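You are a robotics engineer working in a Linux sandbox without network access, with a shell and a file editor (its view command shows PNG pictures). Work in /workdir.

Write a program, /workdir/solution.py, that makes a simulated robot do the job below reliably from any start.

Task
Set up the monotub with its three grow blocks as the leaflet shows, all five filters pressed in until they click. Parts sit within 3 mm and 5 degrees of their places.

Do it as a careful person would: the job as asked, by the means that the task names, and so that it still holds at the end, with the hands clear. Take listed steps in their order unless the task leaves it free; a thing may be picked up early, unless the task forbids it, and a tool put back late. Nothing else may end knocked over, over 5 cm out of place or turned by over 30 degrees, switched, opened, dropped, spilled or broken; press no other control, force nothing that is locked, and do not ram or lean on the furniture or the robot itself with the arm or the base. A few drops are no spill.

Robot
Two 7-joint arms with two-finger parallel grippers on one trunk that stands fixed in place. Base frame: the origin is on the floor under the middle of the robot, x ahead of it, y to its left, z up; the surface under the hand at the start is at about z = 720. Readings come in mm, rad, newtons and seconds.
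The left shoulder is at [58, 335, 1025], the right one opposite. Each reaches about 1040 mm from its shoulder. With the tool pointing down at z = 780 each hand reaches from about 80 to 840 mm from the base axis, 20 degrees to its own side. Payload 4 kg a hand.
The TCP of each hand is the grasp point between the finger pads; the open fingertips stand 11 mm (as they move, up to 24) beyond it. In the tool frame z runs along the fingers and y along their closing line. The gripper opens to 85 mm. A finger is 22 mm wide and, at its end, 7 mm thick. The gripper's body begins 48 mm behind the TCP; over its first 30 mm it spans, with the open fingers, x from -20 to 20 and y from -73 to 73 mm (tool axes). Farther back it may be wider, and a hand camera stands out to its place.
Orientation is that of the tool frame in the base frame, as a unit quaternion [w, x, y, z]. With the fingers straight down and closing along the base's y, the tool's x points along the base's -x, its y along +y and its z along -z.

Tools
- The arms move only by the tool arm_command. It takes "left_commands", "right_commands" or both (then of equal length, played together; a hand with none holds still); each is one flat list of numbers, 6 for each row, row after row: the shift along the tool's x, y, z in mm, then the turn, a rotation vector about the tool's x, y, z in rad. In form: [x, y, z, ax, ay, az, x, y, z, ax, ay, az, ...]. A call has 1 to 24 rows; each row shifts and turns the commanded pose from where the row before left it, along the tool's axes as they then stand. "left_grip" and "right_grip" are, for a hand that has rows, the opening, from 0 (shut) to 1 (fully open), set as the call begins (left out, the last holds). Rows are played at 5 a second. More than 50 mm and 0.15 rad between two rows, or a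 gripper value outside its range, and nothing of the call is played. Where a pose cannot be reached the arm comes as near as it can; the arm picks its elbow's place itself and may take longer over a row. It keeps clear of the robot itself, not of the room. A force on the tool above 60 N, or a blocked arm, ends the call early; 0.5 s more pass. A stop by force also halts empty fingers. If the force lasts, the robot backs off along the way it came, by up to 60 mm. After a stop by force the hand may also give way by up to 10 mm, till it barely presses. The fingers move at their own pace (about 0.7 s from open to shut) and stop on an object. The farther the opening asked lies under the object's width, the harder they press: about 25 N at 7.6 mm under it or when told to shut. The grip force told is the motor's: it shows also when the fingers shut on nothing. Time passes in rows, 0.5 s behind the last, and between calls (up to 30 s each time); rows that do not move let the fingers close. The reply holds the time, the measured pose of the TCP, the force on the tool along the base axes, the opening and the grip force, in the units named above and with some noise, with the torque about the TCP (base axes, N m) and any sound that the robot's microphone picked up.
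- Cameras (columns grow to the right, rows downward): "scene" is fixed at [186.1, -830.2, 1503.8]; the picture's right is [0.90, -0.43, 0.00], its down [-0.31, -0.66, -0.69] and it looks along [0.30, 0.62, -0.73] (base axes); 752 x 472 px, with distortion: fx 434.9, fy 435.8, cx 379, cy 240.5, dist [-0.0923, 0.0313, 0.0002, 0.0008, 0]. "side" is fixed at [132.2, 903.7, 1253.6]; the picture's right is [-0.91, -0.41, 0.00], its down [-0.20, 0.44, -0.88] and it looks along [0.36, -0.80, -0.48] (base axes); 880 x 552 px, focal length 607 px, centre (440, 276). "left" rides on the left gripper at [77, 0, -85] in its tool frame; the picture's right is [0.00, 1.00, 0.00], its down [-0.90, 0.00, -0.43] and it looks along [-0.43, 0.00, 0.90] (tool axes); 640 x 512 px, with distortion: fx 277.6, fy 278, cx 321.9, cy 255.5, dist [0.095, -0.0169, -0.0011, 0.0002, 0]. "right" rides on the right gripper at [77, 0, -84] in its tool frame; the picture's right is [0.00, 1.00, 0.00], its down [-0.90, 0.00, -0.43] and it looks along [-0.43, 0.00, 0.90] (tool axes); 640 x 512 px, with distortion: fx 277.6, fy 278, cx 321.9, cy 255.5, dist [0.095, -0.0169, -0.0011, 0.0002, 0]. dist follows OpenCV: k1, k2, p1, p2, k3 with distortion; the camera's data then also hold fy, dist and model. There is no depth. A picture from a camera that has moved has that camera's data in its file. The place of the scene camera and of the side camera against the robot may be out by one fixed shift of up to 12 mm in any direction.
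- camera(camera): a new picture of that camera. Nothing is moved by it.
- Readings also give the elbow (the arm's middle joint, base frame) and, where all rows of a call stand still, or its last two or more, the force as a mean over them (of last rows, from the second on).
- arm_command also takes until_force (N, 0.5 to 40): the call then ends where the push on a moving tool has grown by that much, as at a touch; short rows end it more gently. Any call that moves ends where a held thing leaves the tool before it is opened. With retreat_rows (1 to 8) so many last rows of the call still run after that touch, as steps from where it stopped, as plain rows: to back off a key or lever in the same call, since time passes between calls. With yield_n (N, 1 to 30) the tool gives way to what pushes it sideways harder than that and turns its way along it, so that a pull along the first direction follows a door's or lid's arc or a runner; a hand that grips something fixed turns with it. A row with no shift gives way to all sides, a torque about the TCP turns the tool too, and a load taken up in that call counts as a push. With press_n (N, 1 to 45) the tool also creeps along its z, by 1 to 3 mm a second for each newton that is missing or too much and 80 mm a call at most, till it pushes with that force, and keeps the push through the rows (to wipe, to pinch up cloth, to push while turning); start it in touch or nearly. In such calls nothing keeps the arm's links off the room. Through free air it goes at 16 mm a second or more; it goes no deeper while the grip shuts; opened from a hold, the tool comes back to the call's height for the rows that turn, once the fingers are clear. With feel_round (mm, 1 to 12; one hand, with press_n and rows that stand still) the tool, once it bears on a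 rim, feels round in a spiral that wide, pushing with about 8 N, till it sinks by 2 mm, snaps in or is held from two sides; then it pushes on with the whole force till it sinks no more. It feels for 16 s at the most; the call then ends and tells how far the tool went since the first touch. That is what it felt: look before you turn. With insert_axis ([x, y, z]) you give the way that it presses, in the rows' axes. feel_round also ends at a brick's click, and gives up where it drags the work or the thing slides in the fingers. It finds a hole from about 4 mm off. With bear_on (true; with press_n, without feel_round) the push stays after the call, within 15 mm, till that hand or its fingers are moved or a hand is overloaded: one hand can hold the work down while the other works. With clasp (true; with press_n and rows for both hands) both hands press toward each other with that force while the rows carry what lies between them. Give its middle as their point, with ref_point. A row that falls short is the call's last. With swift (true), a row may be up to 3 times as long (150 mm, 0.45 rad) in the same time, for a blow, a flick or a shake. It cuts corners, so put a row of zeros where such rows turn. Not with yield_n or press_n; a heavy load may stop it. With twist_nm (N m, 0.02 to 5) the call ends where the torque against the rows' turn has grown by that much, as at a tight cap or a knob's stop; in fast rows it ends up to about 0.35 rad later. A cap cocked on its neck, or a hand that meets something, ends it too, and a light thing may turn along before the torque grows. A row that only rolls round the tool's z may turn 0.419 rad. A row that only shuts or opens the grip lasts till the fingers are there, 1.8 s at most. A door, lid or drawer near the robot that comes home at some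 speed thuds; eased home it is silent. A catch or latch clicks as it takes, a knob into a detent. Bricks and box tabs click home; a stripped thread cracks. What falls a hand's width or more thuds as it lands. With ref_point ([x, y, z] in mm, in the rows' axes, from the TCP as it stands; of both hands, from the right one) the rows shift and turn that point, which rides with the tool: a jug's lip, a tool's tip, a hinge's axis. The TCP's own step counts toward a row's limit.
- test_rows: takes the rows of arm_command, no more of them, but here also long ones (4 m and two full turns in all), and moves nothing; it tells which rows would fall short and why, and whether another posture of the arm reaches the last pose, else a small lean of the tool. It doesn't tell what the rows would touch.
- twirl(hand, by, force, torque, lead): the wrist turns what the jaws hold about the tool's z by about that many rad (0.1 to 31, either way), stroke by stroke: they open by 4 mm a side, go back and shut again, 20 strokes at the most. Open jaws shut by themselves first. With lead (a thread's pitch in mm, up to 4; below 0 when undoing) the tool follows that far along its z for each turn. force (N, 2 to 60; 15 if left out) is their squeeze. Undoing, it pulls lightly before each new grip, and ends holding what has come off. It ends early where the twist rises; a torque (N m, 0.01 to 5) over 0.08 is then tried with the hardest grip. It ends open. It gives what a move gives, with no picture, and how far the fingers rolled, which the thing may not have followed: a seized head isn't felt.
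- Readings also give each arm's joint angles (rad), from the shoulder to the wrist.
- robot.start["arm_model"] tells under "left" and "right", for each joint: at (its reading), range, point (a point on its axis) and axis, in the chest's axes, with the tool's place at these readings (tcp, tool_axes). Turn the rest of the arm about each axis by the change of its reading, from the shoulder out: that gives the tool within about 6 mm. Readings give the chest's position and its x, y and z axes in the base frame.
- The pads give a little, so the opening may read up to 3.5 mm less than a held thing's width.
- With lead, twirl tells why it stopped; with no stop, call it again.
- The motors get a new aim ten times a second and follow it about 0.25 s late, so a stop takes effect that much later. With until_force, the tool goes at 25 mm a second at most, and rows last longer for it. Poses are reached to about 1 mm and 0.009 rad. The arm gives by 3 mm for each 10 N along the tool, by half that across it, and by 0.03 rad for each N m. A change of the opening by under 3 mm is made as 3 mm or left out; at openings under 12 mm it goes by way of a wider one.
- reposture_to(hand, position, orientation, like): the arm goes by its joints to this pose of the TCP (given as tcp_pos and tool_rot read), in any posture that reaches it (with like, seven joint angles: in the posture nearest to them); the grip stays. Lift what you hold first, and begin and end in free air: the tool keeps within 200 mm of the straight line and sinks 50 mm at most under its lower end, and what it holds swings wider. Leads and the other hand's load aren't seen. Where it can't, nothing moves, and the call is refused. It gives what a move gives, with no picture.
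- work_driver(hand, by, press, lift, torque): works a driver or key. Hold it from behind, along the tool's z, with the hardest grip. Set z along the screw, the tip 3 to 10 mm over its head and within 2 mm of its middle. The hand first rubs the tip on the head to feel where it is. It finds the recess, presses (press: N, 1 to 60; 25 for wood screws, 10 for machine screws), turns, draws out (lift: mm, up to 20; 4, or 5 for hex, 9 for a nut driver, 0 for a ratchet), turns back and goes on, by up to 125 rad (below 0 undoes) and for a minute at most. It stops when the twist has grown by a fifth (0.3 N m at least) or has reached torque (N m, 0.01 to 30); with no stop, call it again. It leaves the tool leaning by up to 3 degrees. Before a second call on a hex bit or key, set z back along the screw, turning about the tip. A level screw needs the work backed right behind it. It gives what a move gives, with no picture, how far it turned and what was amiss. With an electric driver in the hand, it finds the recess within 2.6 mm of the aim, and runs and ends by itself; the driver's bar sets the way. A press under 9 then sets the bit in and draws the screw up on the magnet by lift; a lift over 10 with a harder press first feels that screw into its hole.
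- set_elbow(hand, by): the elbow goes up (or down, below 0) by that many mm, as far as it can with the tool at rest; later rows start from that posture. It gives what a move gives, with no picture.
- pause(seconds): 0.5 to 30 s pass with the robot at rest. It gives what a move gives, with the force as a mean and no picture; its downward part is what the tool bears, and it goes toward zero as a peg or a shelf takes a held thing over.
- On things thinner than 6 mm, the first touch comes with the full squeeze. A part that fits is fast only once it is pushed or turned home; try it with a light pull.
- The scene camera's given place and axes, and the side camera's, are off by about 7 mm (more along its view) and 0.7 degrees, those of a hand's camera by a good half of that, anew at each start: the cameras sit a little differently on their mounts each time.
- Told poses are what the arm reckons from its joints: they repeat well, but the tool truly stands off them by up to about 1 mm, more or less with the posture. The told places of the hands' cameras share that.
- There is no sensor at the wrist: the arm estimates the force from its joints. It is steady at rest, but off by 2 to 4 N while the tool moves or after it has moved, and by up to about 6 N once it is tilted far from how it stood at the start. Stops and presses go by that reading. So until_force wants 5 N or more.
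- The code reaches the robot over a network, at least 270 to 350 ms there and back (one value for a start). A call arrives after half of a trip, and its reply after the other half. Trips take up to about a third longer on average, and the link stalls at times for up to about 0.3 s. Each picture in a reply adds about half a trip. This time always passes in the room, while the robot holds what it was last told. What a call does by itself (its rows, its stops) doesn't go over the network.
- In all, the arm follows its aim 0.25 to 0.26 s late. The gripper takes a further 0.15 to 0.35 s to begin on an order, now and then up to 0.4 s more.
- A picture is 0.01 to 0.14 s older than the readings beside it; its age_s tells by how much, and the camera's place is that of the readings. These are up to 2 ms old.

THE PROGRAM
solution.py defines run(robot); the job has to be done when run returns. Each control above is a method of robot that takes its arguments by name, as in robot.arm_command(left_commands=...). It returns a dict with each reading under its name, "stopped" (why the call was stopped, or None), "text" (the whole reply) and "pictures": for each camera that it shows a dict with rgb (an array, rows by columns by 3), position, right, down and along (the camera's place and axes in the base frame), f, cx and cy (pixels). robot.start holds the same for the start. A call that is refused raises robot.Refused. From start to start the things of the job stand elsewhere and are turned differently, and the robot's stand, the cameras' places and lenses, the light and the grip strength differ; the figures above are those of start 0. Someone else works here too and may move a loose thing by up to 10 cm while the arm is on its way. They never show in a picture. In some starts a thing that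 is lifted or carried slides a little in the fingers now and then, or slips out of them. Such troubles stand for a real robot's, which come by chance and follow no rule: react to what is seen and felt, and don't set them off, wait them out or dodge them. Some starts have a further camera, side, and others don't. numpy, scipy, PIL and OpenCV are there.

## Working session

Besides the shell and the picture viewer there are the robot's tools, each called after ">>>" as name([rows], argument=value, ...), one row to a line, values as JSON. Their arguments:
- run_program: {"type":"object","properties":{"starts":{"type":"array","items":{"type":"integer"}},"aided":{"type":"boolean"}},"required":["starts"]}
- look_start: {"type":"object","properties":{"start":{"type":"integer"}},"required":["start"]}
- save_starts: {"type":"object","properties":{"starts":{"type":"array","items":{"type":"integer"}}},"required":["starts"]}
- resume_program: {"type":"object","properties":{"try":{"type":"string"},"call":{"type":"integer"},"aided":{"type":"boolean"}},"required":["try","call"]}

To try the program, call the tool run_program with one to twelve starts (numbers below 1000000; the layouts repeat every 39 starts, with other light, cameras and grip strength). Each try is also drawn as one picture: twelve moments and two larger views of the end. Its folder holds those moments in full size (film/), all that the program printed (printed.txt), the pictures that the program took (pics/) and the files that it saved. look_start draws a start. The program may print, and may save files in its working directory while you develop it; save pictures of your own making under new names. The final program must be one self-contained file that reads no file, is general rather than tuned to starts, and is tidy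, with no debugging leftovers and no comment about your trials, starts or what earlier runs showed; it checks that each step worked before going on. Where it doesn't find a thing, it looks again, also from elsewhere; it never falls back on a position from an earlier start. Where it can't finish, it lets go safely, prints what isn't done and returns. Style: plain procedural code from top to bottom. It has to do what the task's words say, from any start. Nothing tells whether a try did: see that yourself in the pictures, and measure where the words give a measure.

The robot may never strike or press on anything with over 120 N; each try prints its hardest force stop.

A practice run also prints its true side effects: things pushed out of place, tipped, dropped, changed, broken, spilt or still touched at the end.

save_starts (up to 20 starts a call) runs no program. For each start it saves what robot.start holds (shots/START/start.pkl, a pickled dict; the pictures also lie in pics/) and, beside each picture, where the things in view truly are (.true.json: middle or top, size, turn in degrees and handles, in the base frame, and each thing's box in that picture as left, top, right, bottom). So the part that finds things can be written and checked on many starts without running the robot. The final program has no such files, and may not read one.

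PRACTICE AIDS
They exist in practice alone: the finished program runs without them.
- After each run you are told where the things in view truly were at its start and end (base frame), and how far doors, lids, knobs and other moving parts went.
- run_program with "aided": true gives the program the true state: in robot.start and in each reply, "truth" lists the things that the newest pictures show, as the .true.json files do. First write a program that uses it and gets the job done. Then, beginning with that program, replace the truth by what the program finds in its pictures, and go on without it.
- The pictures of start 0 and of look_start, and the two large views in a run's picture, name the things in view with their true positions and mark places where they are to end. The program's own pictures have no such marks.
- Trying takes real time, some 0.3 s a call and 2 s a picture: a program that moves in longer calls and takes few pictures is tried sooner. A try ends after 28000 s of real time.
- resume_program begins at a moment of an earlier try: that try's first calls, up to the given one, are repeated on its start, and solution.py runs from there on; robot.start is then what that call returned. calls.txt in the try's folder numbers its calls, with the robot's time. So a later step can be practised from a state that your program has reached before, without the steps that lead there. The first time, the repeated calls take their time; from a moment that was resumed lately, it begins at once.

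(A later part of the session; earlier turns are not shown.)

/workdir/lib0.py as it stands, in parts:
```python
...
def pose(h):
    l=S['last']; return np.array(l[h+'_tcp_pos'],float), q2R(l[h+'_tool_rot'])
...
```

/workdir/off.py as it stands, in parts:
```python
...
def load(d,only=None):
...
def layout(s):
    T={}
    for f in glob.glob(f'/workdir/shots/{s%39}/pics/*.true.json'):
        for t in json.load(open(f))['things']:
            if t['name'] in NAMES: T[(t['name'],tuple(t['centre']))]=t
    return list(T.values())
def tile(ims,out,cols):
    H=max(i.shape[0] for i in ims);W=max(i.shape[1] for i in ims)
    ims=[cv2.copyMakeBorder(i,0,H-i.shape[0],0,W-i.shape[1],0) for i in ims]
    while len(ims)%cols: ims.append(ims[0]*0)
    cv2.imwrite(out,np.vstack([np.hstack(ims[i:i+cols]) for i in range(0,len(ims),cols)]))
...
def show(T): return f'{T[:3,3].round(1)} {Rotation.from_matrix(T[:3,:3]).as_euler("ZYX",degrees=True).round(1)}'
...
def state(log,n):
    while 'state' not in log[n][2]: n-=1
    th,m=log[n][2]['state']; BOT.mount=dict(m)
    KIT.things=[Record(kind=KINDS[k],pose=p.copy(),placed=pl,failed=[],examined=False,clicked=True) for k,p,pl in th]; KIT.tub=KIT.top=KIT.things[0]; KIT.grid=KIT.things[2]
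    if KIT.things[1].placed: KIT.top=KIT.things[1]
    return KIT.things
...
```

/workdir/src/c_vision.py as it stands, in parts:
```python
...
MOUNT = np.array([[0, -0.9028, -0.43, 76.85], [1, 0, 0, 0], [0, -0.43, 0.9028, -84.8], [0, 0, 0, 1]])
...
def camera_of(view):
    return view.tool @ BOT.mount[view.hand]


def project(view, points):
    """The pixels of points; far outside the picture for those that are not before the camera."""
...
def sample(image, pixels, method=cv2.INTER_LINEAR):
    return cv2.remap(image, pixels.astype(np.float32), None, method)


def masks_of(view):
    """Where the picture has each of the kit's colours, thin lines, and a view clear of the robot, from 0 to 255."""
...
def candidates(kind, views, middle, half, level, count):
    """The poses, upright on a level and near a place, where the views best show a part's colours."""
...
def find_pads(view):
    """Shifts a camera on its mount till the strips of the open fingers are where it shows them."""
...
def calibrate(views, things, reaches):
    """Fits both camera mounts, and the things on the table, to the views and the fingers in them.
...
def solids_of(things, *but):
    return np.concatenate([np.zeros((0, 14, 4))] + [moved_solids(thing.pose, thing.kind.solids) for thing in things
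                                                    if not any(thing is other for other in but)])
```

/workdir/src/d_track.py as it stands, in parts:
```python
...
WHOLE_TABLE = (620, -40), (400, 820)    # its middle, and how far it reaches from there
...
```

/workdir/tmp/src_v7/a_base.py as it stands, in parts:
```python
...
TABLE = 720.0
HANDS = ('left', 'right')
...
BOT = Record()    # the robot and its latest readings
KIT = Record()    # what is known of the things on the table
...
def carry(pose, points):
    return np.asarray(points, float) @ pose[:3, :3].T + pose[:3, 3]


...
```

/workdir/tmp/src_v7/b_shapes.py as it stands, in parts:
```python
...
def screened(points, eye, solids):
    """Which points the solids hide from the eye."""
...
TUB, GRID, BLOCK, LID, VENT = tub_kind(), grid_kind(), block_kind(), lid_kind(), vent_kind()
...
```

View /workdir/runs/031_start222/film.png

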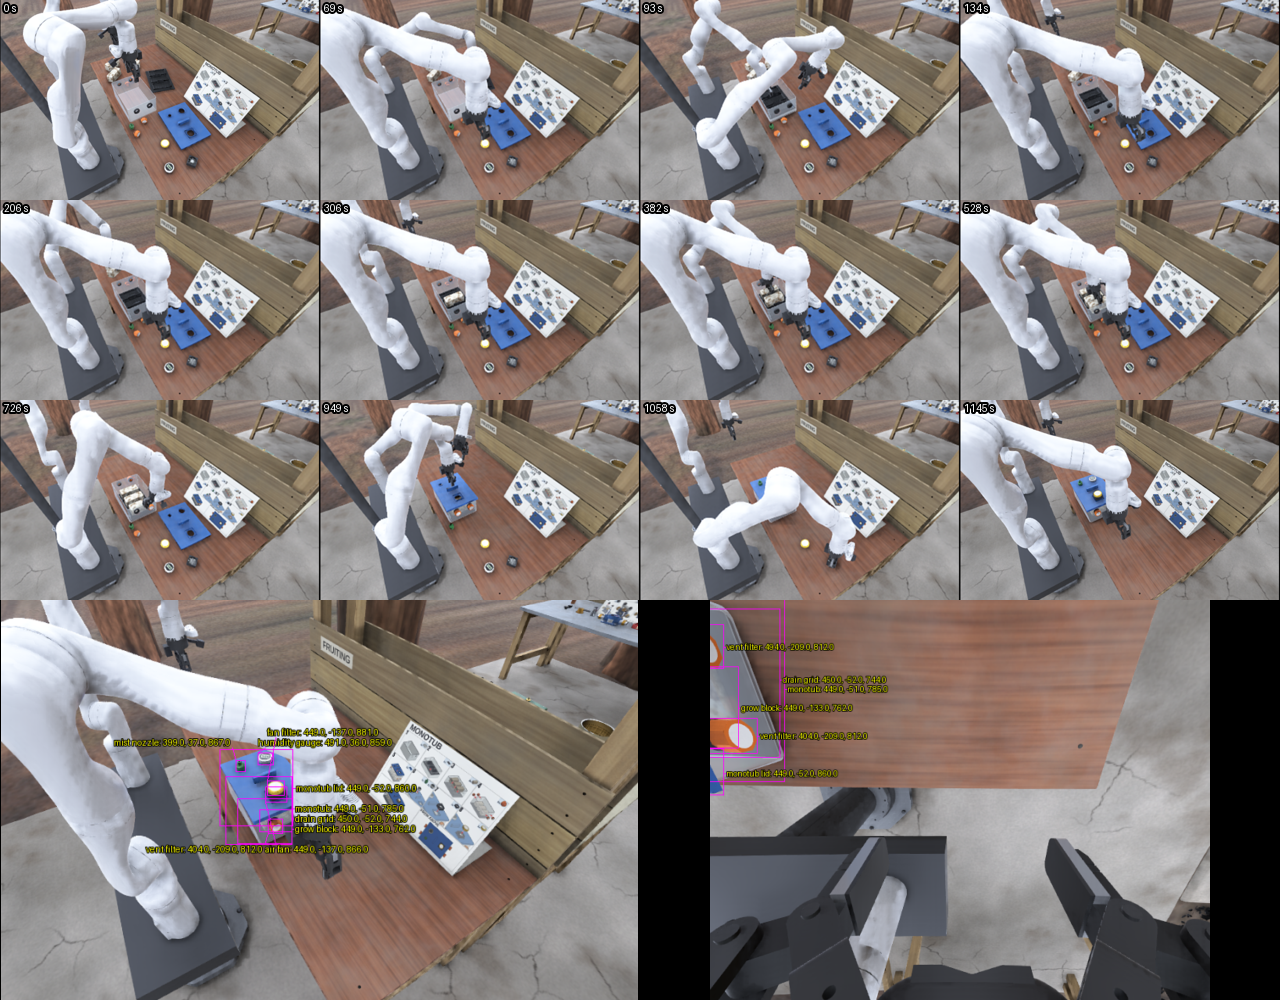

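>>> run_program(starts=[230,231,232,233,234,235,236,237,238,239], aided=true)

```text
start 230: the program ran to its end; ended at 1263 s after 573 calls; force stops 0; side effects: none; picture: runs/032_start230/film.png
truly, at the start (base frame, mm): monotub middle [520.0, 27.0, 785.0], turned -4.0 degrees; drain grid middle [815.0, 316.0, 740.0], turned 92.0 degrees; grow block middle [428.0, 524.0, 750.0], turned 84.0 degrees; grow block middle [484.0, 422.0, 750.0], turned -91.0 degrees; grow block middle [485.0, 336.0, 750.0], turned -99.0 degrees; monotub lid middle [657.0, -416.0, 740.0], turned -179.0 degrees; humidity gauge middle [433.0, -402.0, 733.0], turned 100.0 degrees; mist nozzle middle [533.0, -611.0, 742.0], turned 125.0 degrees; air fan middle [413.0, -321.0, 732.0], turned -23.0 degrees; vent filter middle [447.0, 198.0, 738.0], turned -11.0 degrees; vent filter middle [551.0, 201.0, 738.0], turned -46.0 degrees; vent filter middle [542.0, -175.0, 738.0], turned -26.0 degrees; vent filter middle [481.0, -215.0, 738.0], turned -41.0 degrees; fan filter middle [412.0, -182.0, 729.0], turned -171.0 degrees
truly, at the end (base frame, mm): monotub middle [521.0, 26.0, 785.0], turned -3.0 degrees; drain grid middle [521.0, 26.0, 744.0], turned -3.0 degrees; grow block middle [604.0, 22.0, 762.0], turned -4.0 degrees; grow block middle [439.0, 31.0, 762.0], turned 177.0 degrees; grow block middle [522.0, 26.0, 762.0], turned 177.0 degrees; monotub lid middle [522.0, 25.0, 860.0], turned -3.0 degrees; humidity gauge middle [437.0, 72.0, 859.0], turned 129.0 degrees; mist nozzle middle [431.0, -19.0, 867.0], turned 166.0 degrees; air fan middle [607.0, 20.0, 866.0], turned -4.0 degrees; vent filter middle [366.0, 81.0, 812.0], turned 87.0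 degrees; vent filter middle [682.0, 62.0, 812.0], turned -93.0 degrees; vent filter middle [676.0, -28.0, 812.0], turned -94.0 degrees; vent filter middle [361.0, -9.0, 812.0], turned 86.0 degrees; fan filter middle [607.0, 20.0, 881.0], turned -160.0 degrees
Looking again, as the grow block slipped out of the fingers.
Looking again, as the grow block slipped out of the fingers.
The monotub is set up.
cpu 187.6 calls 573

start 231: the program ran to its end; ended at 1049 s after 499 calls; force stops 0; side effects: none; picture: runs/032_start231/film.png
truly, at the start (base frame, mm): monotub middle [589.0, -111.0, 785.0], turned 163.0 degrees; drain grid middle [888.0, 154.0, 740.0], turned -2.0 degrees; grow block middle [492.0, 462.0, 750.0], turned 25.0 degrees; grow block middle [489.0, 303.0, 750.0], turned -108.0 degrees; grow block middle [666.0, 428.0, 750.0], turned -87.0 degrees; monotub lid middle [756.0, -450.0, 740.0], turned -98.0 degrees; humidity gauge middle [534.0, -429.0, 733.0], turned -175.0 degrees; mist nozzle middle [502.0, -525.0, 742.0], turned -23.0 degrees; air fan middle [585.0, -661.0, 732.0], turned -99.0 degrees; vent filter middle [642.0, 148.0, 738.0], turned -34.0 degrees; vent filter middle [506.0, 169.0, 738.0], turned 3.0 degrees; vent filter middle [443.0, -374.0, 738.0], turned -44.0 degrees; vent filter middle [536.0, -356.0, 738.0], turned -43.0 degrees; fan filter middle [520.0, -289.0, 729.0], turned -176.0 degrees
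truly, at the end (base frame, mm): monotub middle [590.0, -116.0, 785.0], turned 162.0 degrees; drain grid middle [590.0, -117.0, 744.0], turned -18.0 degrees; grow block middle [512.0, -92.0, 762.0], turned -17.0 degrees; grow block middle [591.0, -117.0, 762.0], turned 163.0 degrees; grow block middle [669.0, -142.0, 762.0], turned 161.0 degrees; monotub lid middle [591.0, -115.0, 860.0], turned -18.0 degrees; humidity gauge middle [521.0, -49.0, 859.0], turned -147.0 degrees; mist nozzle middle [493.0, -136.0, 867.0], turned -39.0 degrees; air fan middle [673.0, -142.0, 866.0], turned -108.0 degrees; vent filter middle [426.0, -111.0, 812.0], turned 86.0 degrees; vent filter middle [454.0, -26.0, 812.0], turned -109.0 degrees; vent filter middle [727.0, -207.0, 812.0], turned -108.0 degrees; vent filter middle [755.0, -121.0, 812.0], turned 72.0 degrees; fan filter middle [673.0, -142.0, 881.0], turned -119.0 degrees
Looking again, as the grow block slipped out of the fingers.
Looking again, as the lid slipped out of the fingers.
The monotub is set up.
cpu 137.4 calls 499

start 232: the program ran to its end; ended at 894 s after 441 calls; force stops 0; side effects: none; picture: runs/032_start232/film.png
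truly, at the start (base frame, mm): monotub middle [488.0, -192.0, 785.0], turned -17.0 degrees; drain grid middle [709.0, 169.0, 740.0], turned -71.0 degrees; grow block middle [405.0, 433.0, 750.0], turned 13.0 degrees; grow block middle [425.0, 296.0, 750.0], turned -111.0 degrees; grow block middle [414.0, 181.0, 750.0], turned -86.0 degrees; monotub lid middle [628.0, -528.0, 740.0], turned -88.0 degrees; humidity gauge middle [445.0, -487.0, 733.0], turned -89.0 degrees; mist nozzle middle [443.0, -690.0, 742.0], turned 77.0 degrees; air fan middle [365.0, -671.0, 732.0], turned -133.0 degrees; vent filter middle [503.0, 51.0, 738.0], turned -55.0 degrees; vent filter middle [408.0, 24.0, 738.0], turned -14.0 degrees; vent filter middle [405.0, -400.0, 738.0], turned 8.0 degrees; vent filter middle [479.0, -401.0, 738.0], turned -43.0 degrees; fan filter middle [424.0, -586.0, 729.0], turned 178.0 degrees
truly, at the end (base frame, mm): monotub middle [486.0, -196.0, 785.0], turned -17.0 degrees; drain grid middle [486.0, -197.0, 744.0], turned 163.0 degrees; grow block middle [408.0, -172.0, 762.0], turned 164.0 degrees; grow block middle [566.0, -222.0, 762.0], turned 162.0 degrees; grow block middle [487.0, -196.0, 762.0], turned -17.0 degrees; monotub lid middle [487.0, -195.0, 860.0], turned -17.0 degrees; humidity gauge middle [416.0, -129.0, 859.0], turned -63.0 degrees; mist nozzle middle [388.0, -217.0, 867.0], turned 73.0 degrees; air fan middle [569.0, -221.0, 866.0], turned -107.0 degrees; vent filter middle [322.0, -192.0, 812.0], turned 144.0 degrees; vent filter middle [349.0, -106.0, 812.0], turned 73.0 degrees; vent filter middle [624.0, -285.0, 812.0], turned -108.0 degrees; vent filter middle [650.0, -199.0, 812.0], turned 107.0 degrees; fan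 filter middle [569.0, -221.0, 881.0], turned -109.0 degrees
The monotub is set up.
cpu 102.4 calls 441

start 233: the program ran to its end; ended at 1018 s after 496 calls; force stops 0; side effects: none; picture: runs/032_start233/film.png
truly, at the start (base frame, mm): monotub middle [550.0, -100.0, 785.0], turned -90.0 degrees; drain grid middle [894.0, 76.0, 740.0], turned -122.0 degrees; grow block middle [627.0, 454.0, 750.0], turned -113.0 degrees; grow block middle [572.0, 333.0, 750.0], turned -82.0 degrees; grow block middle [514.0, 225.0, 750.0], turned -84.0 degrees; monotub lid middle [744.0, -435.0, 740.0], turned -91.0 degrees; humidity gauge middle [594.0, -444.0, 733.0], turned 1.0 degrees; mist nozzle middle [457.0, -458.0, 742.0], turned 88.0 degrees; air fan middle [462.0, -549.0, 732.0], turned 135.0 degrees; vent filter middle [476.0, 123.0, 738.0], turned -56.0 degrees; vent filter middle [565.0, 111.0, 738.0], turned -25.0 degrees; vent filter middle [494.0, -311.0, 738.0], turned -4.0 degrees; vent filter middle [484.0, -380.0, 738.0], turned -45.0 degrees; fan filter middle [632.0, -662.0, 729.0], turned 130.0 degrees
truly, at the end (base frame, mm): monotub middle [552.0, -99.0, 785.0], turned -90.0 degrees; drain grid middle [553.0, -100.0, 744.0], turned -90.0 degrees; grow block middle [552.0, -181.0, 762.0], turned -90.0 degrees; grow block middle [552.0, -17.0, 762.0], turned -90.0 degrees; grow block middle [553.0, -99.0, 762.0], turned -91.0 degrees; monotub lid middle [551.0, -98.0, 860.0], turned -90.0 degrees; humidity gauge middle [594.0, -11.0, 859.0], turned 140.0 degrees; mist nozzle middle [502.0, -10.0, 867.0], turned -89.0 degrees; air fan middle [551.0, -183.0, 866.0], turned -90.0 degrees; vent filter middle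 [599.0, 58.0, 812.0], turned 179.0 degrees; vent filter middle [509.0, 59.0, 812.0], turned 179.0 degrees; vent filter middle [596.0, -257.0, 812.0], turned 4.0 degrees; vent filter middle [506.0, -257.0, 812.0], turned 179.0 degrees; fan filter middle [551.0, -183.0, 881.0], turned -33.0 degrees
Looking again, as no vent filter is found that can be brought to its place.
The monotub is set up.
cpu 152.4 calls 496

start 234: the program ran to its end; ended at 1128 s after 553 calls; force stops 0; side effects: none; picture: runs/032_start234/film.png
truly, at the start (base frame, mm): monotub middle [450.0, 0.0, 785.0], turned -90.0 degrees; drain grid middle [756.0, 162.0, 740.0], turned 58.0 degrees; grow block middle [411.0, 497.0, 750.0], turned 166.0 degrees; grow block middle [573.0, 477.0, 750.0], turned -55.0 degrees; grow block middle [448.0, 364.0, 750.0], turned -91.0 degrees; monotub lid middle [629.0, -335.0, 740.0], turned -94.0 degrees; humidity gauge middle [316.0, -377.0, 733.0], turned -142.0 degrees; mist nozzle middle [386.0, -586.0, 742.0], turned -163.0 degrees; air fan middle [421.0, -381.0, 732.0], turned 77.0 degrees; vent filter middle [410.0, 236.0, 738.0], turned -24.0 degrees; vent filter middle [398.0, 183.0, 738.0], turned -22.0 degrees; vent filter middle [408.0, -293.0, 738.0], turned -58.0 degrees; vent filter middle [425.0, -234.0, 738.0], turned -60.0 degrees; fan filter middle [405.0, -495.0, 729.0], turned 117.0 degrees
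truly, at the end (base frame, mm): monotub middle [451.0, -1.0, 785.0], turned -90.0 degrees; drain grid middle [450.0, -1.0, 744.0], turned 90.0 degrees; grow block middle [450.0, 81.0, 762.0], turned 90.0 degrees; grow block middle [450.0, -2.0, 762.0], turned -90.0 degrees; grow block middle [449.0, -83.0, 762.0], turned -89.0 degrees; monotub lid middle [450.0, 0.0, 860.0], turned -90.0 degrees; humidity gauge middle [492.0, 87.0, 859.0], turned -173.0 degrees; mist nozzle middle [400.0, 88.0, 867.0], turned -87.0 degrees; air fan middle [450.0, -86.0, 866.0], turned -180.0 degrees; vent filter middle [495.0, 157.0, 812.0], turned 0.0 degrees; vent filter middle [405.0, 157.0, 812.0], turned 1.0 degrees; vent filter middle [406.0, -159.0, 812.0], turned 177.0 degrees; fan filter middle [450.0, -86.0, 881.0], turned -123.0 degrees
Looking again, as the fingers missed the grow block.
Looking again, as the lid slipped out of the fingers.
Looking again, as the fan slipped out of the fingers.
The monotub is set up.
cpu 169.7 calls 553

start 235: the program ran to its end; ended at 887 s after 434 calls; force stops 0; side effects: none; picture: runs/032_start235/film.png
truly, at the start (base frame, mm): monotub middle [450.0, -100.0, 785.0], turned -90.0 degrees; drain grid middle [779.0, 31.0, 740.0], turned -84.0 degrees; grow block middle [401.0, 495.0, 750.0], turned -104.0 degrees; grow block middle [673.0, 344.0, 750.0], turned -93.0 degrees; grow block middle [651.0, 470.0, 750.0], turned -119.0 degrees; monotub lid middle [626.0, -465.0, 740.0], turned -88.0 degrees; humidity gauge middle [661.0, -181.0, 733.0], turned 91.0 degrees; mist nozzle middle [374.0, -613.0, 742.0], turned -33.0 degrees; air fan middle [447.0, -712.0, 732.0], turned -120.0 degrees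; vent filter middle [402.0, 123.0, 738.0], turned -42.0 degrees; vent filter middle [521.0, 90.0, 738.0], turned -12.0 degrees; vent filter middle [368.0, -366.0, 738.0], turned -20.0 degrees; vent filter middle [480.0, -326.0, 738.0], turned -37.0 degrees; fan filter middle [437.0, -481.0, 729.0], turned -168.0 degrees; leaflet middle [880.0, -408.0, 853.0], turned -88.0 degrees
truly, at the end (base frame, mm): monotub middle [451.0, -100.0, 785.0], turned -90.0 degrees; drain grid middle [451.0, -101.0, 744.0], turned -91.0 degrees; grow block middle [451.0, -18.0, 762.0], turned -90.0 degrees; grow block middle [450.0, -102.0, 762.0], turned -90.0 degrees; grow block middle [450.0, -184.0, 762.0], turned -91.0 degrees; monotub lid middle [452.0, -100.0, 860.0], turned -90.0 degrees; humidity gauge middle [494.0, -12.0, 859.0], turned -178.0 degrees; mist nozzle middle [402.0, -12.0, 867.0], turned 165.0 degrees; air fan middle [452.0, -185.0, 866.0], turned 0.0 degrees; vent filter middle [497.0, 58.0, 812.0], turned 1.0 degrees; vent filter middle [407.0, 58.0, 812.0], turned 179.0 degrees; vent filter middle [404.0, -257.0, 812.0], turned 177.0 degrees; vent filter middle [494.0, -258.0, 812.0], turned 177.0 degrees; fan filter middle [452.0, -185.0, 881.0], turned 12.0 degrees
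The monotub is set up.
cpu 106.0 calls 434

start 236: the program ran to its end; ended at 1025 s after 489 calls; force stops 0; side effects: none; picture: runs/032_start236/film.png
truly, at the start (base frame, mm): monotub middle [592.0, 101.0, 785.0], turned 3.0 degrees; drain grid middle [906.0, 401.0, 740.0], turned -107.0 degrees; grow block middle [532.0, 549.0, 750.0], turned -93.0 degrees; grow block middle [514.0, 688.0, 750.0], turned 86.0 degrees; grow block middle [546.0, 456.0, 750.0], turned 89.0 degrees; monotub lid middle [730.0, -214.0, 740.0], turned 95.0 degrees; humidity gauge middle [462.0, -335.0, 733.0], turned -179.0 degrees; mist nozzle middle [577.0, -484.0, 742.0], turned -159.0 degrees; air fan middle [646.0, -520.0, 732.0], turned -13.0 degrees; vent filter middle [518.0, 344.0, 738.0], turned -34.0 degrees; vent filter middle [609.0, 308.0, 738.0], turned -1.0 degrees; vent filter middle [495.0, -106.0, 738.0], turned -60.0 degrees; vent filter middle [558.0, -177.0, 738.0], turned -54.0 degrees; fan filter middle [536.0, -290.0, 729.0], turned 80.0 degrees
truly, at the end (base frame, mm): monotub middle [564.0, 104.0, 785.0], turned 4.0 degrees; drain grid middle [564.0, 104.0, 744.0], turned -176.0 degrees; grow block middle [646.0, 110.0, 762.0], turned -176.0 degrees; grow block middle [481.0, 99.0, 762.0], turned 4.0 degrees; grow block middle [564.0, 105.0, 762.0], turned 4.0 degrees; monotub lid middle [564.0, 104.0, 860.0], turned -176.0 degrees; humidity gauge middle [655.0, 69.0, 859.0], turned -160.0 degrees; mist nozzle middle [649.0, 160.0, 867.0], turned -34.0 degrees; air fan middle [479.0, 99.0, 866.0], turned 4.0 degrees; vent filter middle [718.0, 160.0, 812.0], turned -85.0 degrees; vent filter middle [724.0, 70.0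, 812.0], turned 94.0 degrees; vent filter middle [409.0, 48.0, 812.0], turned -85.0 degrees; vent filter middle [403.0, 138.0, 812.0], turned 94.0 degrees; fan filter middle [479.0, 99.0, 881.0], turned 100.0 degrees
Looking again, as the grow block cannot be made out in the fingers.
The monotub is set up.
cpu 118.7 calls 489

start 237: the program ran to its end; ended at 907 s after 457 calls; force stops 0; side effects: none; picture: runs/032_start237/film.png
truly, at the start (base frame, mm): monotub middle [602.0, -98.0, 785.0], turned -161.0 degrees; drain grid middle [765.0, 297.0, 740.0], turned 107.0 degrees; grow block middle [525.0, 556.0, 750.0], turned -17.0 degrees; grow block middle [521.0, 356.0, 750.0], turned -1.0 degrees; grow block middle [390.0, 348.0, 750.0], turned 2.0 degrees; monotub lid middle [674.0, -428.0, 740.0], turned -93.0 degrees; humidity gauge middle [484.0, -408.0, 733.0], turned 69.0 degrees; mist nozzle middle [488.0, -610.0, 742.0], turned -167.0 degrees; air fan middle [436.0, -513.0, 732.0], turned -96.0 degrees; vent filter middle [573.0, 130.0, 738.0], turned -29.0 degrees; vent filter middle [412.0, 109.0, 738.0], turned -41.0 degrees; vent filter middle [473.0, -335.0, 738.0], turned -36.0 degrees; vent filter middle [518.0, -287.0, 738.0], turned -33.0 degrees; fan filter middle [381.0, -346.0, 729.0], turned 78.0 degrees
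truly, at the end (base frame, mm): monotub middle [605.0, -93.0, 785.0], turned -160.0 degrees; drain grid middle [604.0, -94.0, 744.0], turned 20.0 degrees; grow block middle [528.0, -123.0, 762.0], turned -159.0 degrees; grow block middle [604.0, -94.0, 762.0], turned 20.0 degrees; grow block middle [682.0, -66.0, 762.0], turned 20.0 degrees; monotub lid middle [606.0, -94.0, 860.0], turned 20.0 degrees; humidity gauge middle [509.0, -85.0, 859.0], turned 104.0 degrees; mist nozzle middle [540.0, -171.0, 867.0], turned -147.0 degrees; air fan middle [685.0, -65.0, 866.0], turned 20.0 degrees; vent filter middle [769.0, -80.0, 812.0], turned 110.0 degrees; vent filter middle [737.0, 4.0, 812.0], turned 110.0 degrees; vent filter middle [473.0, -191.0, 812.0], turned 109.0 degrees; vent filter middle [442.0, -106.0, 812.0], turned -70.0 degrees; fan filter middle [685.0, -65.0, 881.0], turned 26.0 degrees
The monotub is set up.
cpu 92.4 calls 457

start 238: the program ran to its end; ended at 894 s after 439 calls; force stops 0; side effects: none; picture: runs/032_start238/film.png
truly, at the start (base frame, mm): monotub middle [459.0, -216.0, 785.0], turned 82.0 degrees; drain grid middle [687.0, 139.0, 740.0], turned 120.0 degrees; grow block middle [446.0, 306.0, 750.0], turned -97.0 degrees; grow block middle [505.0, 413.0, 750.0], turned 79.0 degrees; grow block middle [414.0, 185.0, 750.0], turned 143.0 degrees; monotub lid middle [634.0, -566.0, 740.0], turned -88.0 degrees; humidity gauge middle [706.0, -299.0, 733.0], turned 160.0 degrees; mist nozzle middle [459.0, -505.0, 742.0], turned -110.0 degrees; air fan middle [471.0, -766.0, 732.0], turned -166.0 degrees; vent filter middle [389.0, 58.0, 738.0], turned -42.0 degrees; vent filter middle [393.0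, -11.0, 738.0], turned -39.0 degrees; vent filter middle [422.0, -410.0, 738.0], turned -23.0 degrees; vent filter middle [486.0, -442.0, 738.0], turned -19.0 degrees; fan filter middle [328.0, -429.0, 729.0], turned -7.0 degrees
truly, at the end (base frame, mm): monotub middle [461.0, -213.0, 785.0], turned 82.0 degrees; drain grid middle [461.0, -213.0, 744.0], turned 82.0 degrees; grow block middle [473.0, -131.0, 762.0], turned -99.0 degrees; grow block middle [449.0, -295.0, 762.0], turned 83.0 degrees; grow block middle [461.0, -213.0, 762.0], turned 82.0 degrees; monotub lid middle [462.0, -213.0, 860.0], turned -98.0 degrees; humidity gauge middle [516.0, -133.0, 859.0], turned -102.0 degrees; mist nozzle middle [425.0, -119.0, 867.0], turned 58.0 degrees; air fan middle [449.0, -297.0, 866.0], turned -9.0 degrees; vent filter middle [528.0, -63.0, 812.0], turned 171.0 degrees; vent filter middle [439.0, -50.0, 812.0], turned 171.0 degrees; vent filter middle [483.0, -376.0, 812.0], turned 171.0 degrees; vent filter middle [394.0, -363.0, 812.0], turned 171.0 degrees; fan filter middle [449.0, -297.0, 881.0], turned 133.0 degrees
The monotub is set up.
cpu 102.9 calls 439

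start 239: the program ran to its end; ended at 1014 s after 492 calls; force stops 0; side effects: none; picture: runs/032_start239/film.png
truly, at the start (base frame, mm): monotub middle [546.0, -52.0, 785.0], turned 163.0 degrees; drain grid middle [614.0, 277.0, 740.0], turned -11.0 degrees; grow block middle [433.0, 553.0, 750.0], turned -91.0 degrees; grow block middle [343.0, 400.0, 750.0], turned -167.0 degrees; grow block middle [355.0, 250.0, 750.0], turned -65.0 degrees; monotub lid middle [583.0, -450.0, 740.0], turned -90.0 degrees; humidity gauge middle [442.0, -662.0, 733.0], turned -155.0 degrees; mist nozzle middle [310.0, -544.0, 742.0], turned -63.0 degrees; air fan middle [384.0, -556.0, 732.0], turned -70.0 degrees; vent filter middle [294.0, 137.0, 738.0], turned -21.0 degrees; vent filter middle [328.0, 24.0, 738.0], turned -13.0 degrees; vent filter middle [346.0, -387.0, 738.0], turned -34.0 degrees; vent filter middle [474.0, -261.0, 738.0], turned -45.0 degrees; fan filter middle [312.0, -465.0, 729.0], turned -6.0 degrees
truly, at the end (base frame, mm): monotub middle [549.0, -52.0, 785.0], turned 165.0 degrees; drain grid middle [549.0, -54.0, 744.0], turned 164.0 degrees; grow block middle [468.0, -31.0, 762.0], turned 165.0 degrees; grow block middle [630.0, -76.0, 762.0], turned 165.0 degrees; grow block middle [550.0, -53.0, 762.0], turned 164.0 degrees; monotub lid middle [549.0, -51.0, 860.0], turned -15.0 degrees; humidity gauge middle [475.0, 13.0, 859.0], turned 87.0 degrees; mist nozzle middle [451.0, -77.0, 867.0], turned 12.0 degrees; air fan middle [631.0, -74.0, 866.0], turned -16.0 degrees; vent filter middle [409.0, 34.0, 812.0], turned -106.0 degrees; vent filter middle [713.0, -50.0, 812.0], turned -105.0 degrees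; vent filter middle [385.0, -53.0, 812.0], turned 72.0 degrees; vent filter middle [689.0, -137.0, 812.0], turned -106.0 degrees; fan filter middle [631.0, -74.0, 881.0], turned -24.0 degrees
Looking again, as the humidity gauge slipped out of the fingers.
The monotub is set up.
cpu 138.4 calls 492
```

```bash
cd /workdir && python3 tmp/judge.py 'runs/032*'; grep -h "UNSURE" runs/032*/log.txt | cut -d' ' -f3- | sort | uniq -c | cut -c1-80
```

```text
032_start230 takes 16 rises 6 stops 0 | G0.0 B0.7 B0.8 B1.0 V1.8 V1.1 V0.9 V1.7 L1.4 N1.4 H0.8 F0.6 C0.6
      ['51:SETBACK the grow block slipped out of the fingers', '112:SETBACK the grow block slipped out of the fingers', '196:SHORT left 315 80 [ 0.35 1.28 0.27 0.75 0.06 2.05 ', '196:EASE left 0 -56']
032_start231 takes 15 rises 4 stops 1 | G1.0 B1.6 B1.4 B0.7 V1.0 V1.7 V0.9 V1.3 L1.4 N1.3 H1.3 F1.4 C1.4
      ['76:SETBACK the grow block slipped out of the fingers', '348:SETBACK the lid slipped out of the fingers']
032_start232 takes 13 rises 15 stops 0 | G1.0 B0.9 B2.2 B1.0 V0.9 V1.2 V0.2 V0.3 L1.4 N0.2 H0.9 F1.4 C1.4
      ['0:UNFLIP right [ 2.12 -0.6 1.43 1.57 0.6 1.65 2.48]']
032_start233 takes 13 rises 9 stops 0 | G1.4 B0.5 B0.5 B1.0 V2.2 V2.0 V1.0 V1.0 L1.4 N1.0 H1.4 F0.0 C0.0
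      ['289:SETBACK no vent filter is found that can be brough']
032_start234 takes 16 rises 6 stops 1 | G1.0 B1.1 B1.4 B2.1 V1.0 V1.0 V0.0 V0.0 L1.4 N0.0 H1.0 F1.0 C1.0
      ['54:SETBACK the fingers missed the grow block', '356:SETBACK the lid slipped out of the fingers', '465:SETBACK the fan slipped out of the fingers']
032_start235 takes 13 rises 3 stops 0 | G1.0 B0.5 B2.2 B1.8 V1.0 V1.0 V2.2 V2.0 L1.0 N0.0 H0.0 F0.0 C0.0
032_start236 takes 14 rises 1 stops 1 | G0.0 B0.4 B1.0 B1.0 V0.5 V0.8 V0.5 V0.3 L0.0 N0.7 H0.8 F1.0 C1.0
      ['104:SETBACK the grow block cannot be made out in the f', '159:PULL left [-30. -2. -0.]']
032_start237 takes 14 rises 1 stops 0 | G1.4 B1.9 B1.4 B1.3 V1.3 V1.3 V2.0 V1.5 L1.4 N0.4 H0.4 F0.9 C0.9
032_start238 takes 13 rises 4 stops 0 | G0.0 B0.6 B0.6 B0.0 V0.5 V0.6 V0.6 V0.5 L1.0 N0.3 H1.3 F1.2 C1.2
032_start239 takes 15 rises 4 stops 1 | G2.0 B1.4 B3.0 B1.4 V1.9 V0.6 V1.6 V1.2 L1.0 N0.5 H0.7 F1.0 C1.0
      ['378:SETBACK the humidity gauge slipped out of the fing']
      1 UNSURE ['tub', 'lid', 'vent filter', 'vent filter']
      1 UNSURE ['tub']
      1 UNSURE ['vent filter']
      9 UNSURE []
```

```bash
cd /workdir && grep "UNSURE \['" runs/032*/log.txt; echo; awk '$1<=45' runs/032_start233/log.txt | grep -v " locate" | cut -c1-420; awk '$1>=283 && $1<=325' runs/032_start233/log.txt | grep -v "tumble\| locate" | cut -c1-200;  grep "CHECK\|CONTENT" runs/032_start239/log.txt | tail -12
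```

```text
runs/032_start233/log.txt:14 t23 UNSURE ['tub', 'lid', 'vent filter', 'vent filter']
runs/032_start233/log.txt:27 t74 UNSURE ['vent filter']
runs/032_start239/log.txt:14 t23 UNSURE ['tub']

14 t23 search tub None
14 t23 search lid None
14 t23 search drain grid ('(888.8 73.9 720.0 | -0.0 0.0 56.9)', (0.39), (1.16), 1565)
14 t23 search grow block ('(571.7 333.1 720.0 | -0.0 0.0 97.4)', (0.83), (1.58), 278)
14 t23 search grow block ('(513.2 224.6 720.0 | 0.0 0.0 95.9)', (0.73), (1.49), 318)
14 t23 search grow block ('(627.5 453.0 720.0 | 0.0 -0.0 67.3)', (0.67), (1.33), 215)
14 t23 search vent filter ('(496.0 -312.7 720.0 | -0.0 -0.0 -66.8)', (0.67), (1.33), 333)
14 t23 search vent filter ('(485.3 -381.1 720.0 | 0.0 -0.0 -106.8)', (0.71), (1.31), 300)
14 t23 search vent filter None
14 t23 search vent filter None
14 t23 search mist nozzle ('(458.1 -459.0 720.0 | 0.0 -0.0 -0.6)', (0.53), (1.15), 344)
14 t23 search humidity gauge ('(595.2 -441.2 720.0 | 0.0 0.0 -0.3)', (0.4), (0.84), 310)
14 t23 search fan ('(463.5 -550.8 720.0 | -0.0 -0.0 45.4)', (0.53), (1.2), 300)
14 t23 search fan filter ('(633.7 -663.5 720.0 | -0.0 -0.0 -1.3)', (0.64), (1.17), 269)
14 t23 UNSURE ['tub', 'lid', 'vent filter', 'vent filter']
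27 t74 search tub ('(549.6 -99.6 720.0 | 0.0 -0.0 90.0)', (0.78), (1.27), 3078)
27 t74 search lid ('(743.7 -435.0 720.0 | 0.0 -0.0 -90.6)', (0.84), (1.6), 1446)
27 t74 search vent filter ('(475.5 123.7 720.0 | 0.0 -0.0 61.8)', (0.87), (1.2), 533)
27 t74 search vent filter None
27 t74 UNSURE ['vent filter']
40 t115 search vent filter None
40 t115 survey [('tub', '(549.6 -99.6 720.0 | 0.0 -0.0 90.0)'), ('lid', '(743.7 -435.0 720.0 | 0.0 -0.0 -90.6)'), ('drain grid', '(892.7 75.1 720.0 | -0.0 0.0 57.5)'), ('grow block', '(571.3 333.1 720.0 | 0.0 -0.0 -82.3)'), ('grow block', '(513.4 224.5 720.0 | -0.0 -0.0 -84.1)'), ('grow block', '(627.0 453.9 720.0 | 0.0 -0.0 67.1)'), ('vent filter', '(493.8 -311.3 720.0 | -0.0 -0.0 -66.0)'), ('vent filter', '(483.2 -
40 t115 take drain grid right [-213.   24.  -24.] 42.7 30
289 t614 SITS vent filter (0.1 -0.0 0.6 | -0.0 -0.5 -0.1) 0.74 42
289 t614 SETBACK no vent filter is found that can be brought to its place
306 t642 sightings [(0.22, array([564.,  98., 772.])), (0.18, array([572., 108., 738.])), (0.11, array([564.,  86., 804.])), (0.1, array([564.,  66., 838.])), (0.06, array([ 604., -268.,  838.])), (0.
315 t676 search vent filter ('(565.2 110.8 720.0 | -0.0 -0.0 92.3)', (0.9), (1.26), 268)
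315 t676 EXAMINED vent filter (565.2 111.1 720.0 | 0.0 0.0 92.3) 0.9
315 t676 take vent filter left [92. 15.  0.] 5.9 52
322 t696 width 37.0
324 t698 in hand vent filter (0.0 0.1 0.4 | 0.0 0.1 0.1) 0.7 53
114 t255 CONTENT drain grid (-0.6 -1.2 4.0 | -0.0 -0.0 -0.2)
114 t255 CONTENT grow block (-0.3 -1.3 12.0 | -0.0 0.0 -0.0)
141 t308 CONTENT drain grid (0.6 -1.0 4.0 | -0.0 -0.0 -0.2)
141 t308 CONTENT grow block (83.5 -1.9 12.0 | -0.0 -0.0 -0.1)
141 t308 CONTENT grow block (1.0 -1.4 12.0 | -0.0 0.0 -0.2)
320 t678 CONTENT drain grid (1.0 -1.6 4.0 | -0.0 -0.0 -0.2)
320 t678 CONTENT grow block (84.1 -1.6 12.0 | -0.0 -0.0 0.1)
320 t678 CONTENT grow block (1.3 -1.1 12.0 | -0.0 0.0 -0.1)
320 t678 CONTENT grow block (-83.1 -1.6 12.0 | -0.0 -0.0 -0.0)
320 t678 CHECK 1.29 0.9 66
320 t678 CHECK 0.82 0.94 66
320 t678 CHECK 1.4 0.94 66
```

```bash
cd /workdir && cat > tmp/v2.py <<'E'
import sys; sys.path.insert(0,'/workdir'); sys.path.insert(0,'/workdir/tmp')
import off
from off import *
d=sys.argv[1]
log=pickle.load(open(d+'/log.pkl','rb'))
cams=[n for n,(nm,kw,r) in enumerate(log) if nm=="camera"][:8]
views,log=load(d,set(cams)|{0})
final=log[-3][2]['state'][1] if 'state' in log[-3][2] else None
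print('final',[show(inv(MOUNT)@final[h]) for h in HANDS])
for v in views[2:4]: find_pads(v)
print('pads',[show(inv(MOUNT)@BOT.mount[h]) for h in HANDS])
calibrate(views,[],(3,2,2))
print('pads2',[show(inv(MOUNT)@BOT.mount[h]) for h in HANDS])
print('gain',BOT.gain)
ims=[]
for v in views[:8]:
    im=np.clip(v.image[:,:,::-1],0,255).astype(np.uint8); m=masks_of(v)['orange']>0; im[m]=(255,0,255); ims.append(cv2.resize(im,None,fx=.6,fy=.6,interpolation=cv2.INTER_AREA))
tile(ims,'tmp/a.png',4)
E
OPENBLAS_NUM_THREADS=1 python3 tmp/v2.py runs/032_start233
```

```text
final ['[ 1.3 -0.2  5.8] [-0.5 -0.3 -0.2]', '[-0.8 -1.6 -3.7] [ 0.  -0.5 -0.5]']
pads ['[ 1.5 -0.5  8.1] [0. 0. 0.]', '[-1.5 -0.7 -2. ] [0. 0. 0.]']
pads2 ['[ 1.3 -0.4  7. ] [-0. -0. -0.]', '[-1.8 -0.8 -3.3] [-0. -0. -0.]']
gain {'left': array([0.74, 0.75, 0.77]), 'right': array([0.85, 0.89, 0.92])}
```

View /workdir/tmp/a.png

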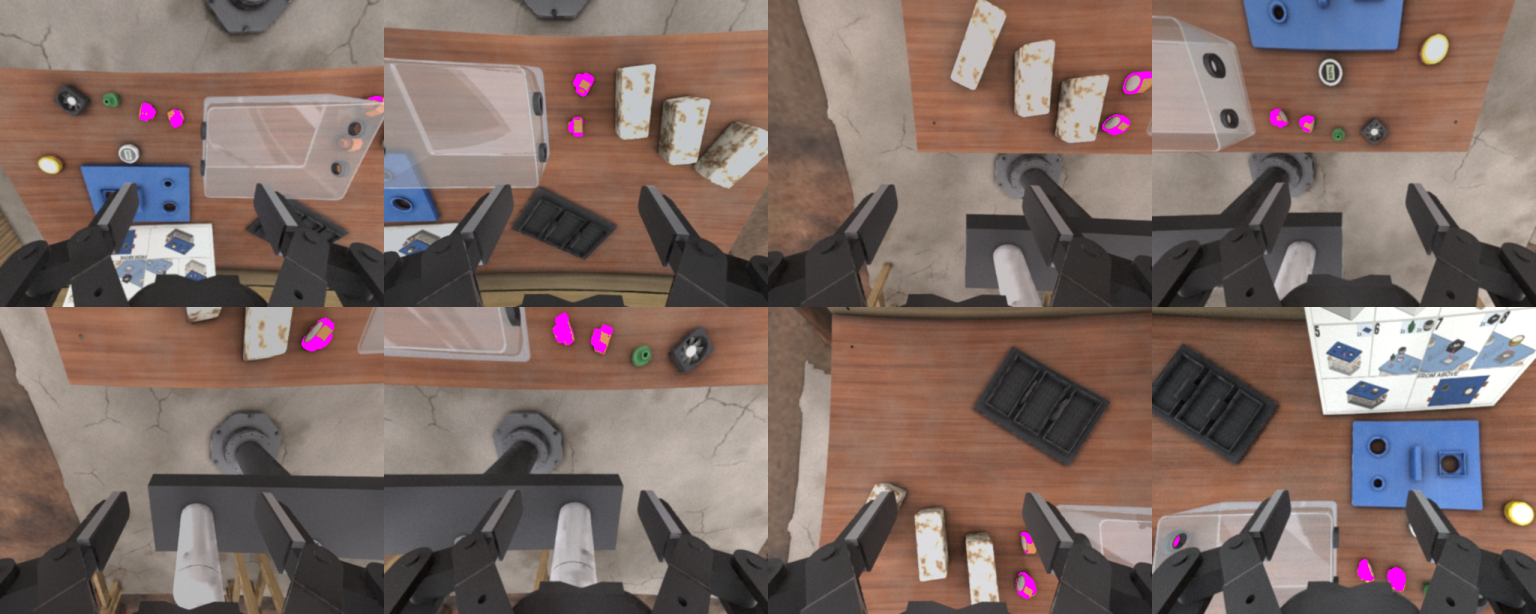

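```bash
cd /workdir && cat > tmp/v3.py <<'E'
import sys; sys.path.insert(0,'/workdir')
import off
from off import *
rows=[]
for d in sorted(glob.glob('runs/02[7-9]*')+glob.glob('runs/03*')):
    if not os.path.exists(d+'/log.pkl'): continue
    log=pickle.load(open(d+'/log.pkl','rb'))
    cams=[n for n,(nm,kw,r) in enumerate(log) if nm=="camera"][:8]
    views,log=load(d,set(cams)|{0})
    state(log,max(cams)+2)
    T=[t for t in layout(int(d.split('start')[-1])) if t['name']=='vent filter']
    for h in HANDS:
        px=[];wood=[]
        for v in views:
            if v.hand!=h: continue
            raw=cv2.GaussianBlur(cv2.imread(v.file)[:,:,::-1].astype(np.float32),(0,0),0.6); gain=v.image[250,320]/np.maximum(raw[250,320],1e-3)
            for t in KIT.things:
                if t.kind is VENT and t.pose[2,3]>0:
                    P=carry(t.pose,[(x,y,37) for x in (2,5,8) for y in (-4,0,4)])
                    if screened(P,camera_of(v)[:3,3],np.r_[v.robot,solids_of(KIT.things,t)]).any(): continue
                    uv=project(v,P)
                    if (uv>10).all() and (uv<[630,500]).all(): px.append(np.r_[sample(raw,uv[None])[0].mean(0),sample(v.image,uv[None])[0].mean(0),gain[0]])
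            wood.append(((raw[...,0]>250)&(np.log((raw[...,0]+2)/(raw[...,2]+2))>.45)).mean())
        if px:
            p=np.median(px,axis=0); red,green=np.log((p[3:5]+2)/(p[5]+2)); rows.append((p[6],d[5:],h,p[:3].round(),round(red,2),round(green/red,2),round(max(wood)*100,1)))
for r in sorted(rows,key=lambda r:r[4])[:14]: print(*r)
print('lowest gains',[(round(float(r[0]),2),r[1],r[6]) for r in sorted(rows,key=lambda r:r[0])[:8]])
print('red pct',np.percentile([r[4] for r in rows],[5,25,50,75,95]))
E
OPENBLAS_NUM_THREADS=1 python3 tmp/v3.py
```

```text
0.7604022 028_start195 right [255. 177. 110.] 0.62 0.52 0.3
0.8469065 032_start237 left [251. 167. 107.] 0.73 0.53 0.2
0.8098206 027_start81 right [255. 189. 117.] 0.75 0.61 0.4
1.0000987 028_start211 left [215. 160. 110.] 0.77 0.51 0.0
1.0004658 029_start211 left [215. 160. 111.] 0.78 0.52 0.0
0.90781057 028_start205 left [252. 168. 106.] 0.8 0.5 0.1
0.8145002 029_start213 right [255. 165. 104.] 0.8 0.54 0.2
0.85277784 028_start208 right [254. 164.  95.] 0.82 0.53 0.2
0.92056 027_start81 left [249. 171. 109.] 0.84 0.53 0.1
0.8020967 028_start205 right [254. 160.  94.] 0.84 0.57 0.3
0.84451985 032_start230 left [255. 173. 109.] 0.85 0.54 0.3
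0.90147436 032_start233 right [243. 148.  91.] 0.85 0.53 0.3
0.90098125 032_start237 right [244. 154.  94.] 0.85 0.5 0.0
0.8455707 029_start213 left [255. 152.  91.] 0.86 0.5 0.3
lowest gains [(0.76, '028_start195', np.float64(0.3)), (0.8, '028_start205', np.float64(0.3)), (0.81, '027_start81', np.float64(0.4)), (0.81, '029_start213', np.float64(0.2)), (0.84, '032_start230', np.float64(0.3)), (0.85, '029_start213', np.float64(0.3)), (0.85, '029_start214', np.float64(0.3)), (0.85, '032_start237', np.float64(0.2))]
red pct [0.8  0.95 1.04 1.09 1.16]
```

```bash
cd /workdir && cat > tmp/v4.py <<'E'
import sys; sys.path.insert(0,'/workdir')
import off
from off import *
def one(d):
    log=pickle.load(open(d+'/log.pkl','rb'))
    cams=[n for n,(nm,kw,r) in enumerate(log) if nm=="camera"][:6 if int(d[5:8])<30 else 8]
    views,log=load(d,set(cams)|{0}); state(log,len(log)-3)
    T=np.array([t['centre'][:2] for t in layout(int(d.split('start')[-1])) if t['name']=='vent filter'],float); out=[]
    for mode in (0,1):
        for v in views:
            masks_of(v); r,g,b=np.moveaxis(v.image+2,-1,0); red,green=np.log(r/b),np.log(g/b)
            lim=0.88 if mode==0 else np.interp(r,(155,190),(0.88,0.58))
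            v.masks['orange']=np.uint8(255*((red>lim)&(green<0.6*red)&(r>60)))
        C=candidates(VENT,views,*WHOLE_TABLE,TABLE,8)
        tr=[max([float(s) for p,s in C if norm(p[:2,3]-t)<25] or [0]) for t in T]; ph=max([float(s) for p,s in C if norm(p[:2,3]-T,axis=1).min()>40] or [0])
        out+=[min(tr),ph]
    return d[5:],np.round(out,2)
if __name__=='__main__':
    from multiprocessing import Pool
    cv2.setNumThreads(1)
    ds=[d for d in sorted(glob.glob('runs/02[7-9]*')+glob.glob('runs/03*')) if os.path.exists(d+'/log.pkl')]
    with Pool(2) as p: R=p.map(one,ds)
    for r in sorted(R,key=lambda r:r[1][0])[:10]: print(*r)
    A=np.array([r[1] for r in R]); print(len(A),A.mean(0),A.min(0),A.max(0))
E
OPENBLAS_NUM_THREADS=1 python3 tmp/v4.py
```

```text
029_start213 [0.   0.29 0.   0.29]
028_start195 [0.22 0.24 0.42 0.24]
032_start233 [0.27 0.22 0.35 0.22]
032_start230 [0.3  0.23 0.42 0.23]
029_start211 [0.31 0.26 0.54 0.26]
028_start211 [0.32 0.26 0.55 0.26]
027_start81 [0.34 0.27 0.43 0.27]
027_start105 [0.37 0.24 0.38 0.24]
032_start234 [0.37 0.24 0.38 0.24]
028_start196 [0.38 0.3  0.4  0.3 ]
55 [0.48 0.24 0.51 0.24] [0.   0.21 0.   0.21] [0.66 0.3  0.7  0.3 ]
```

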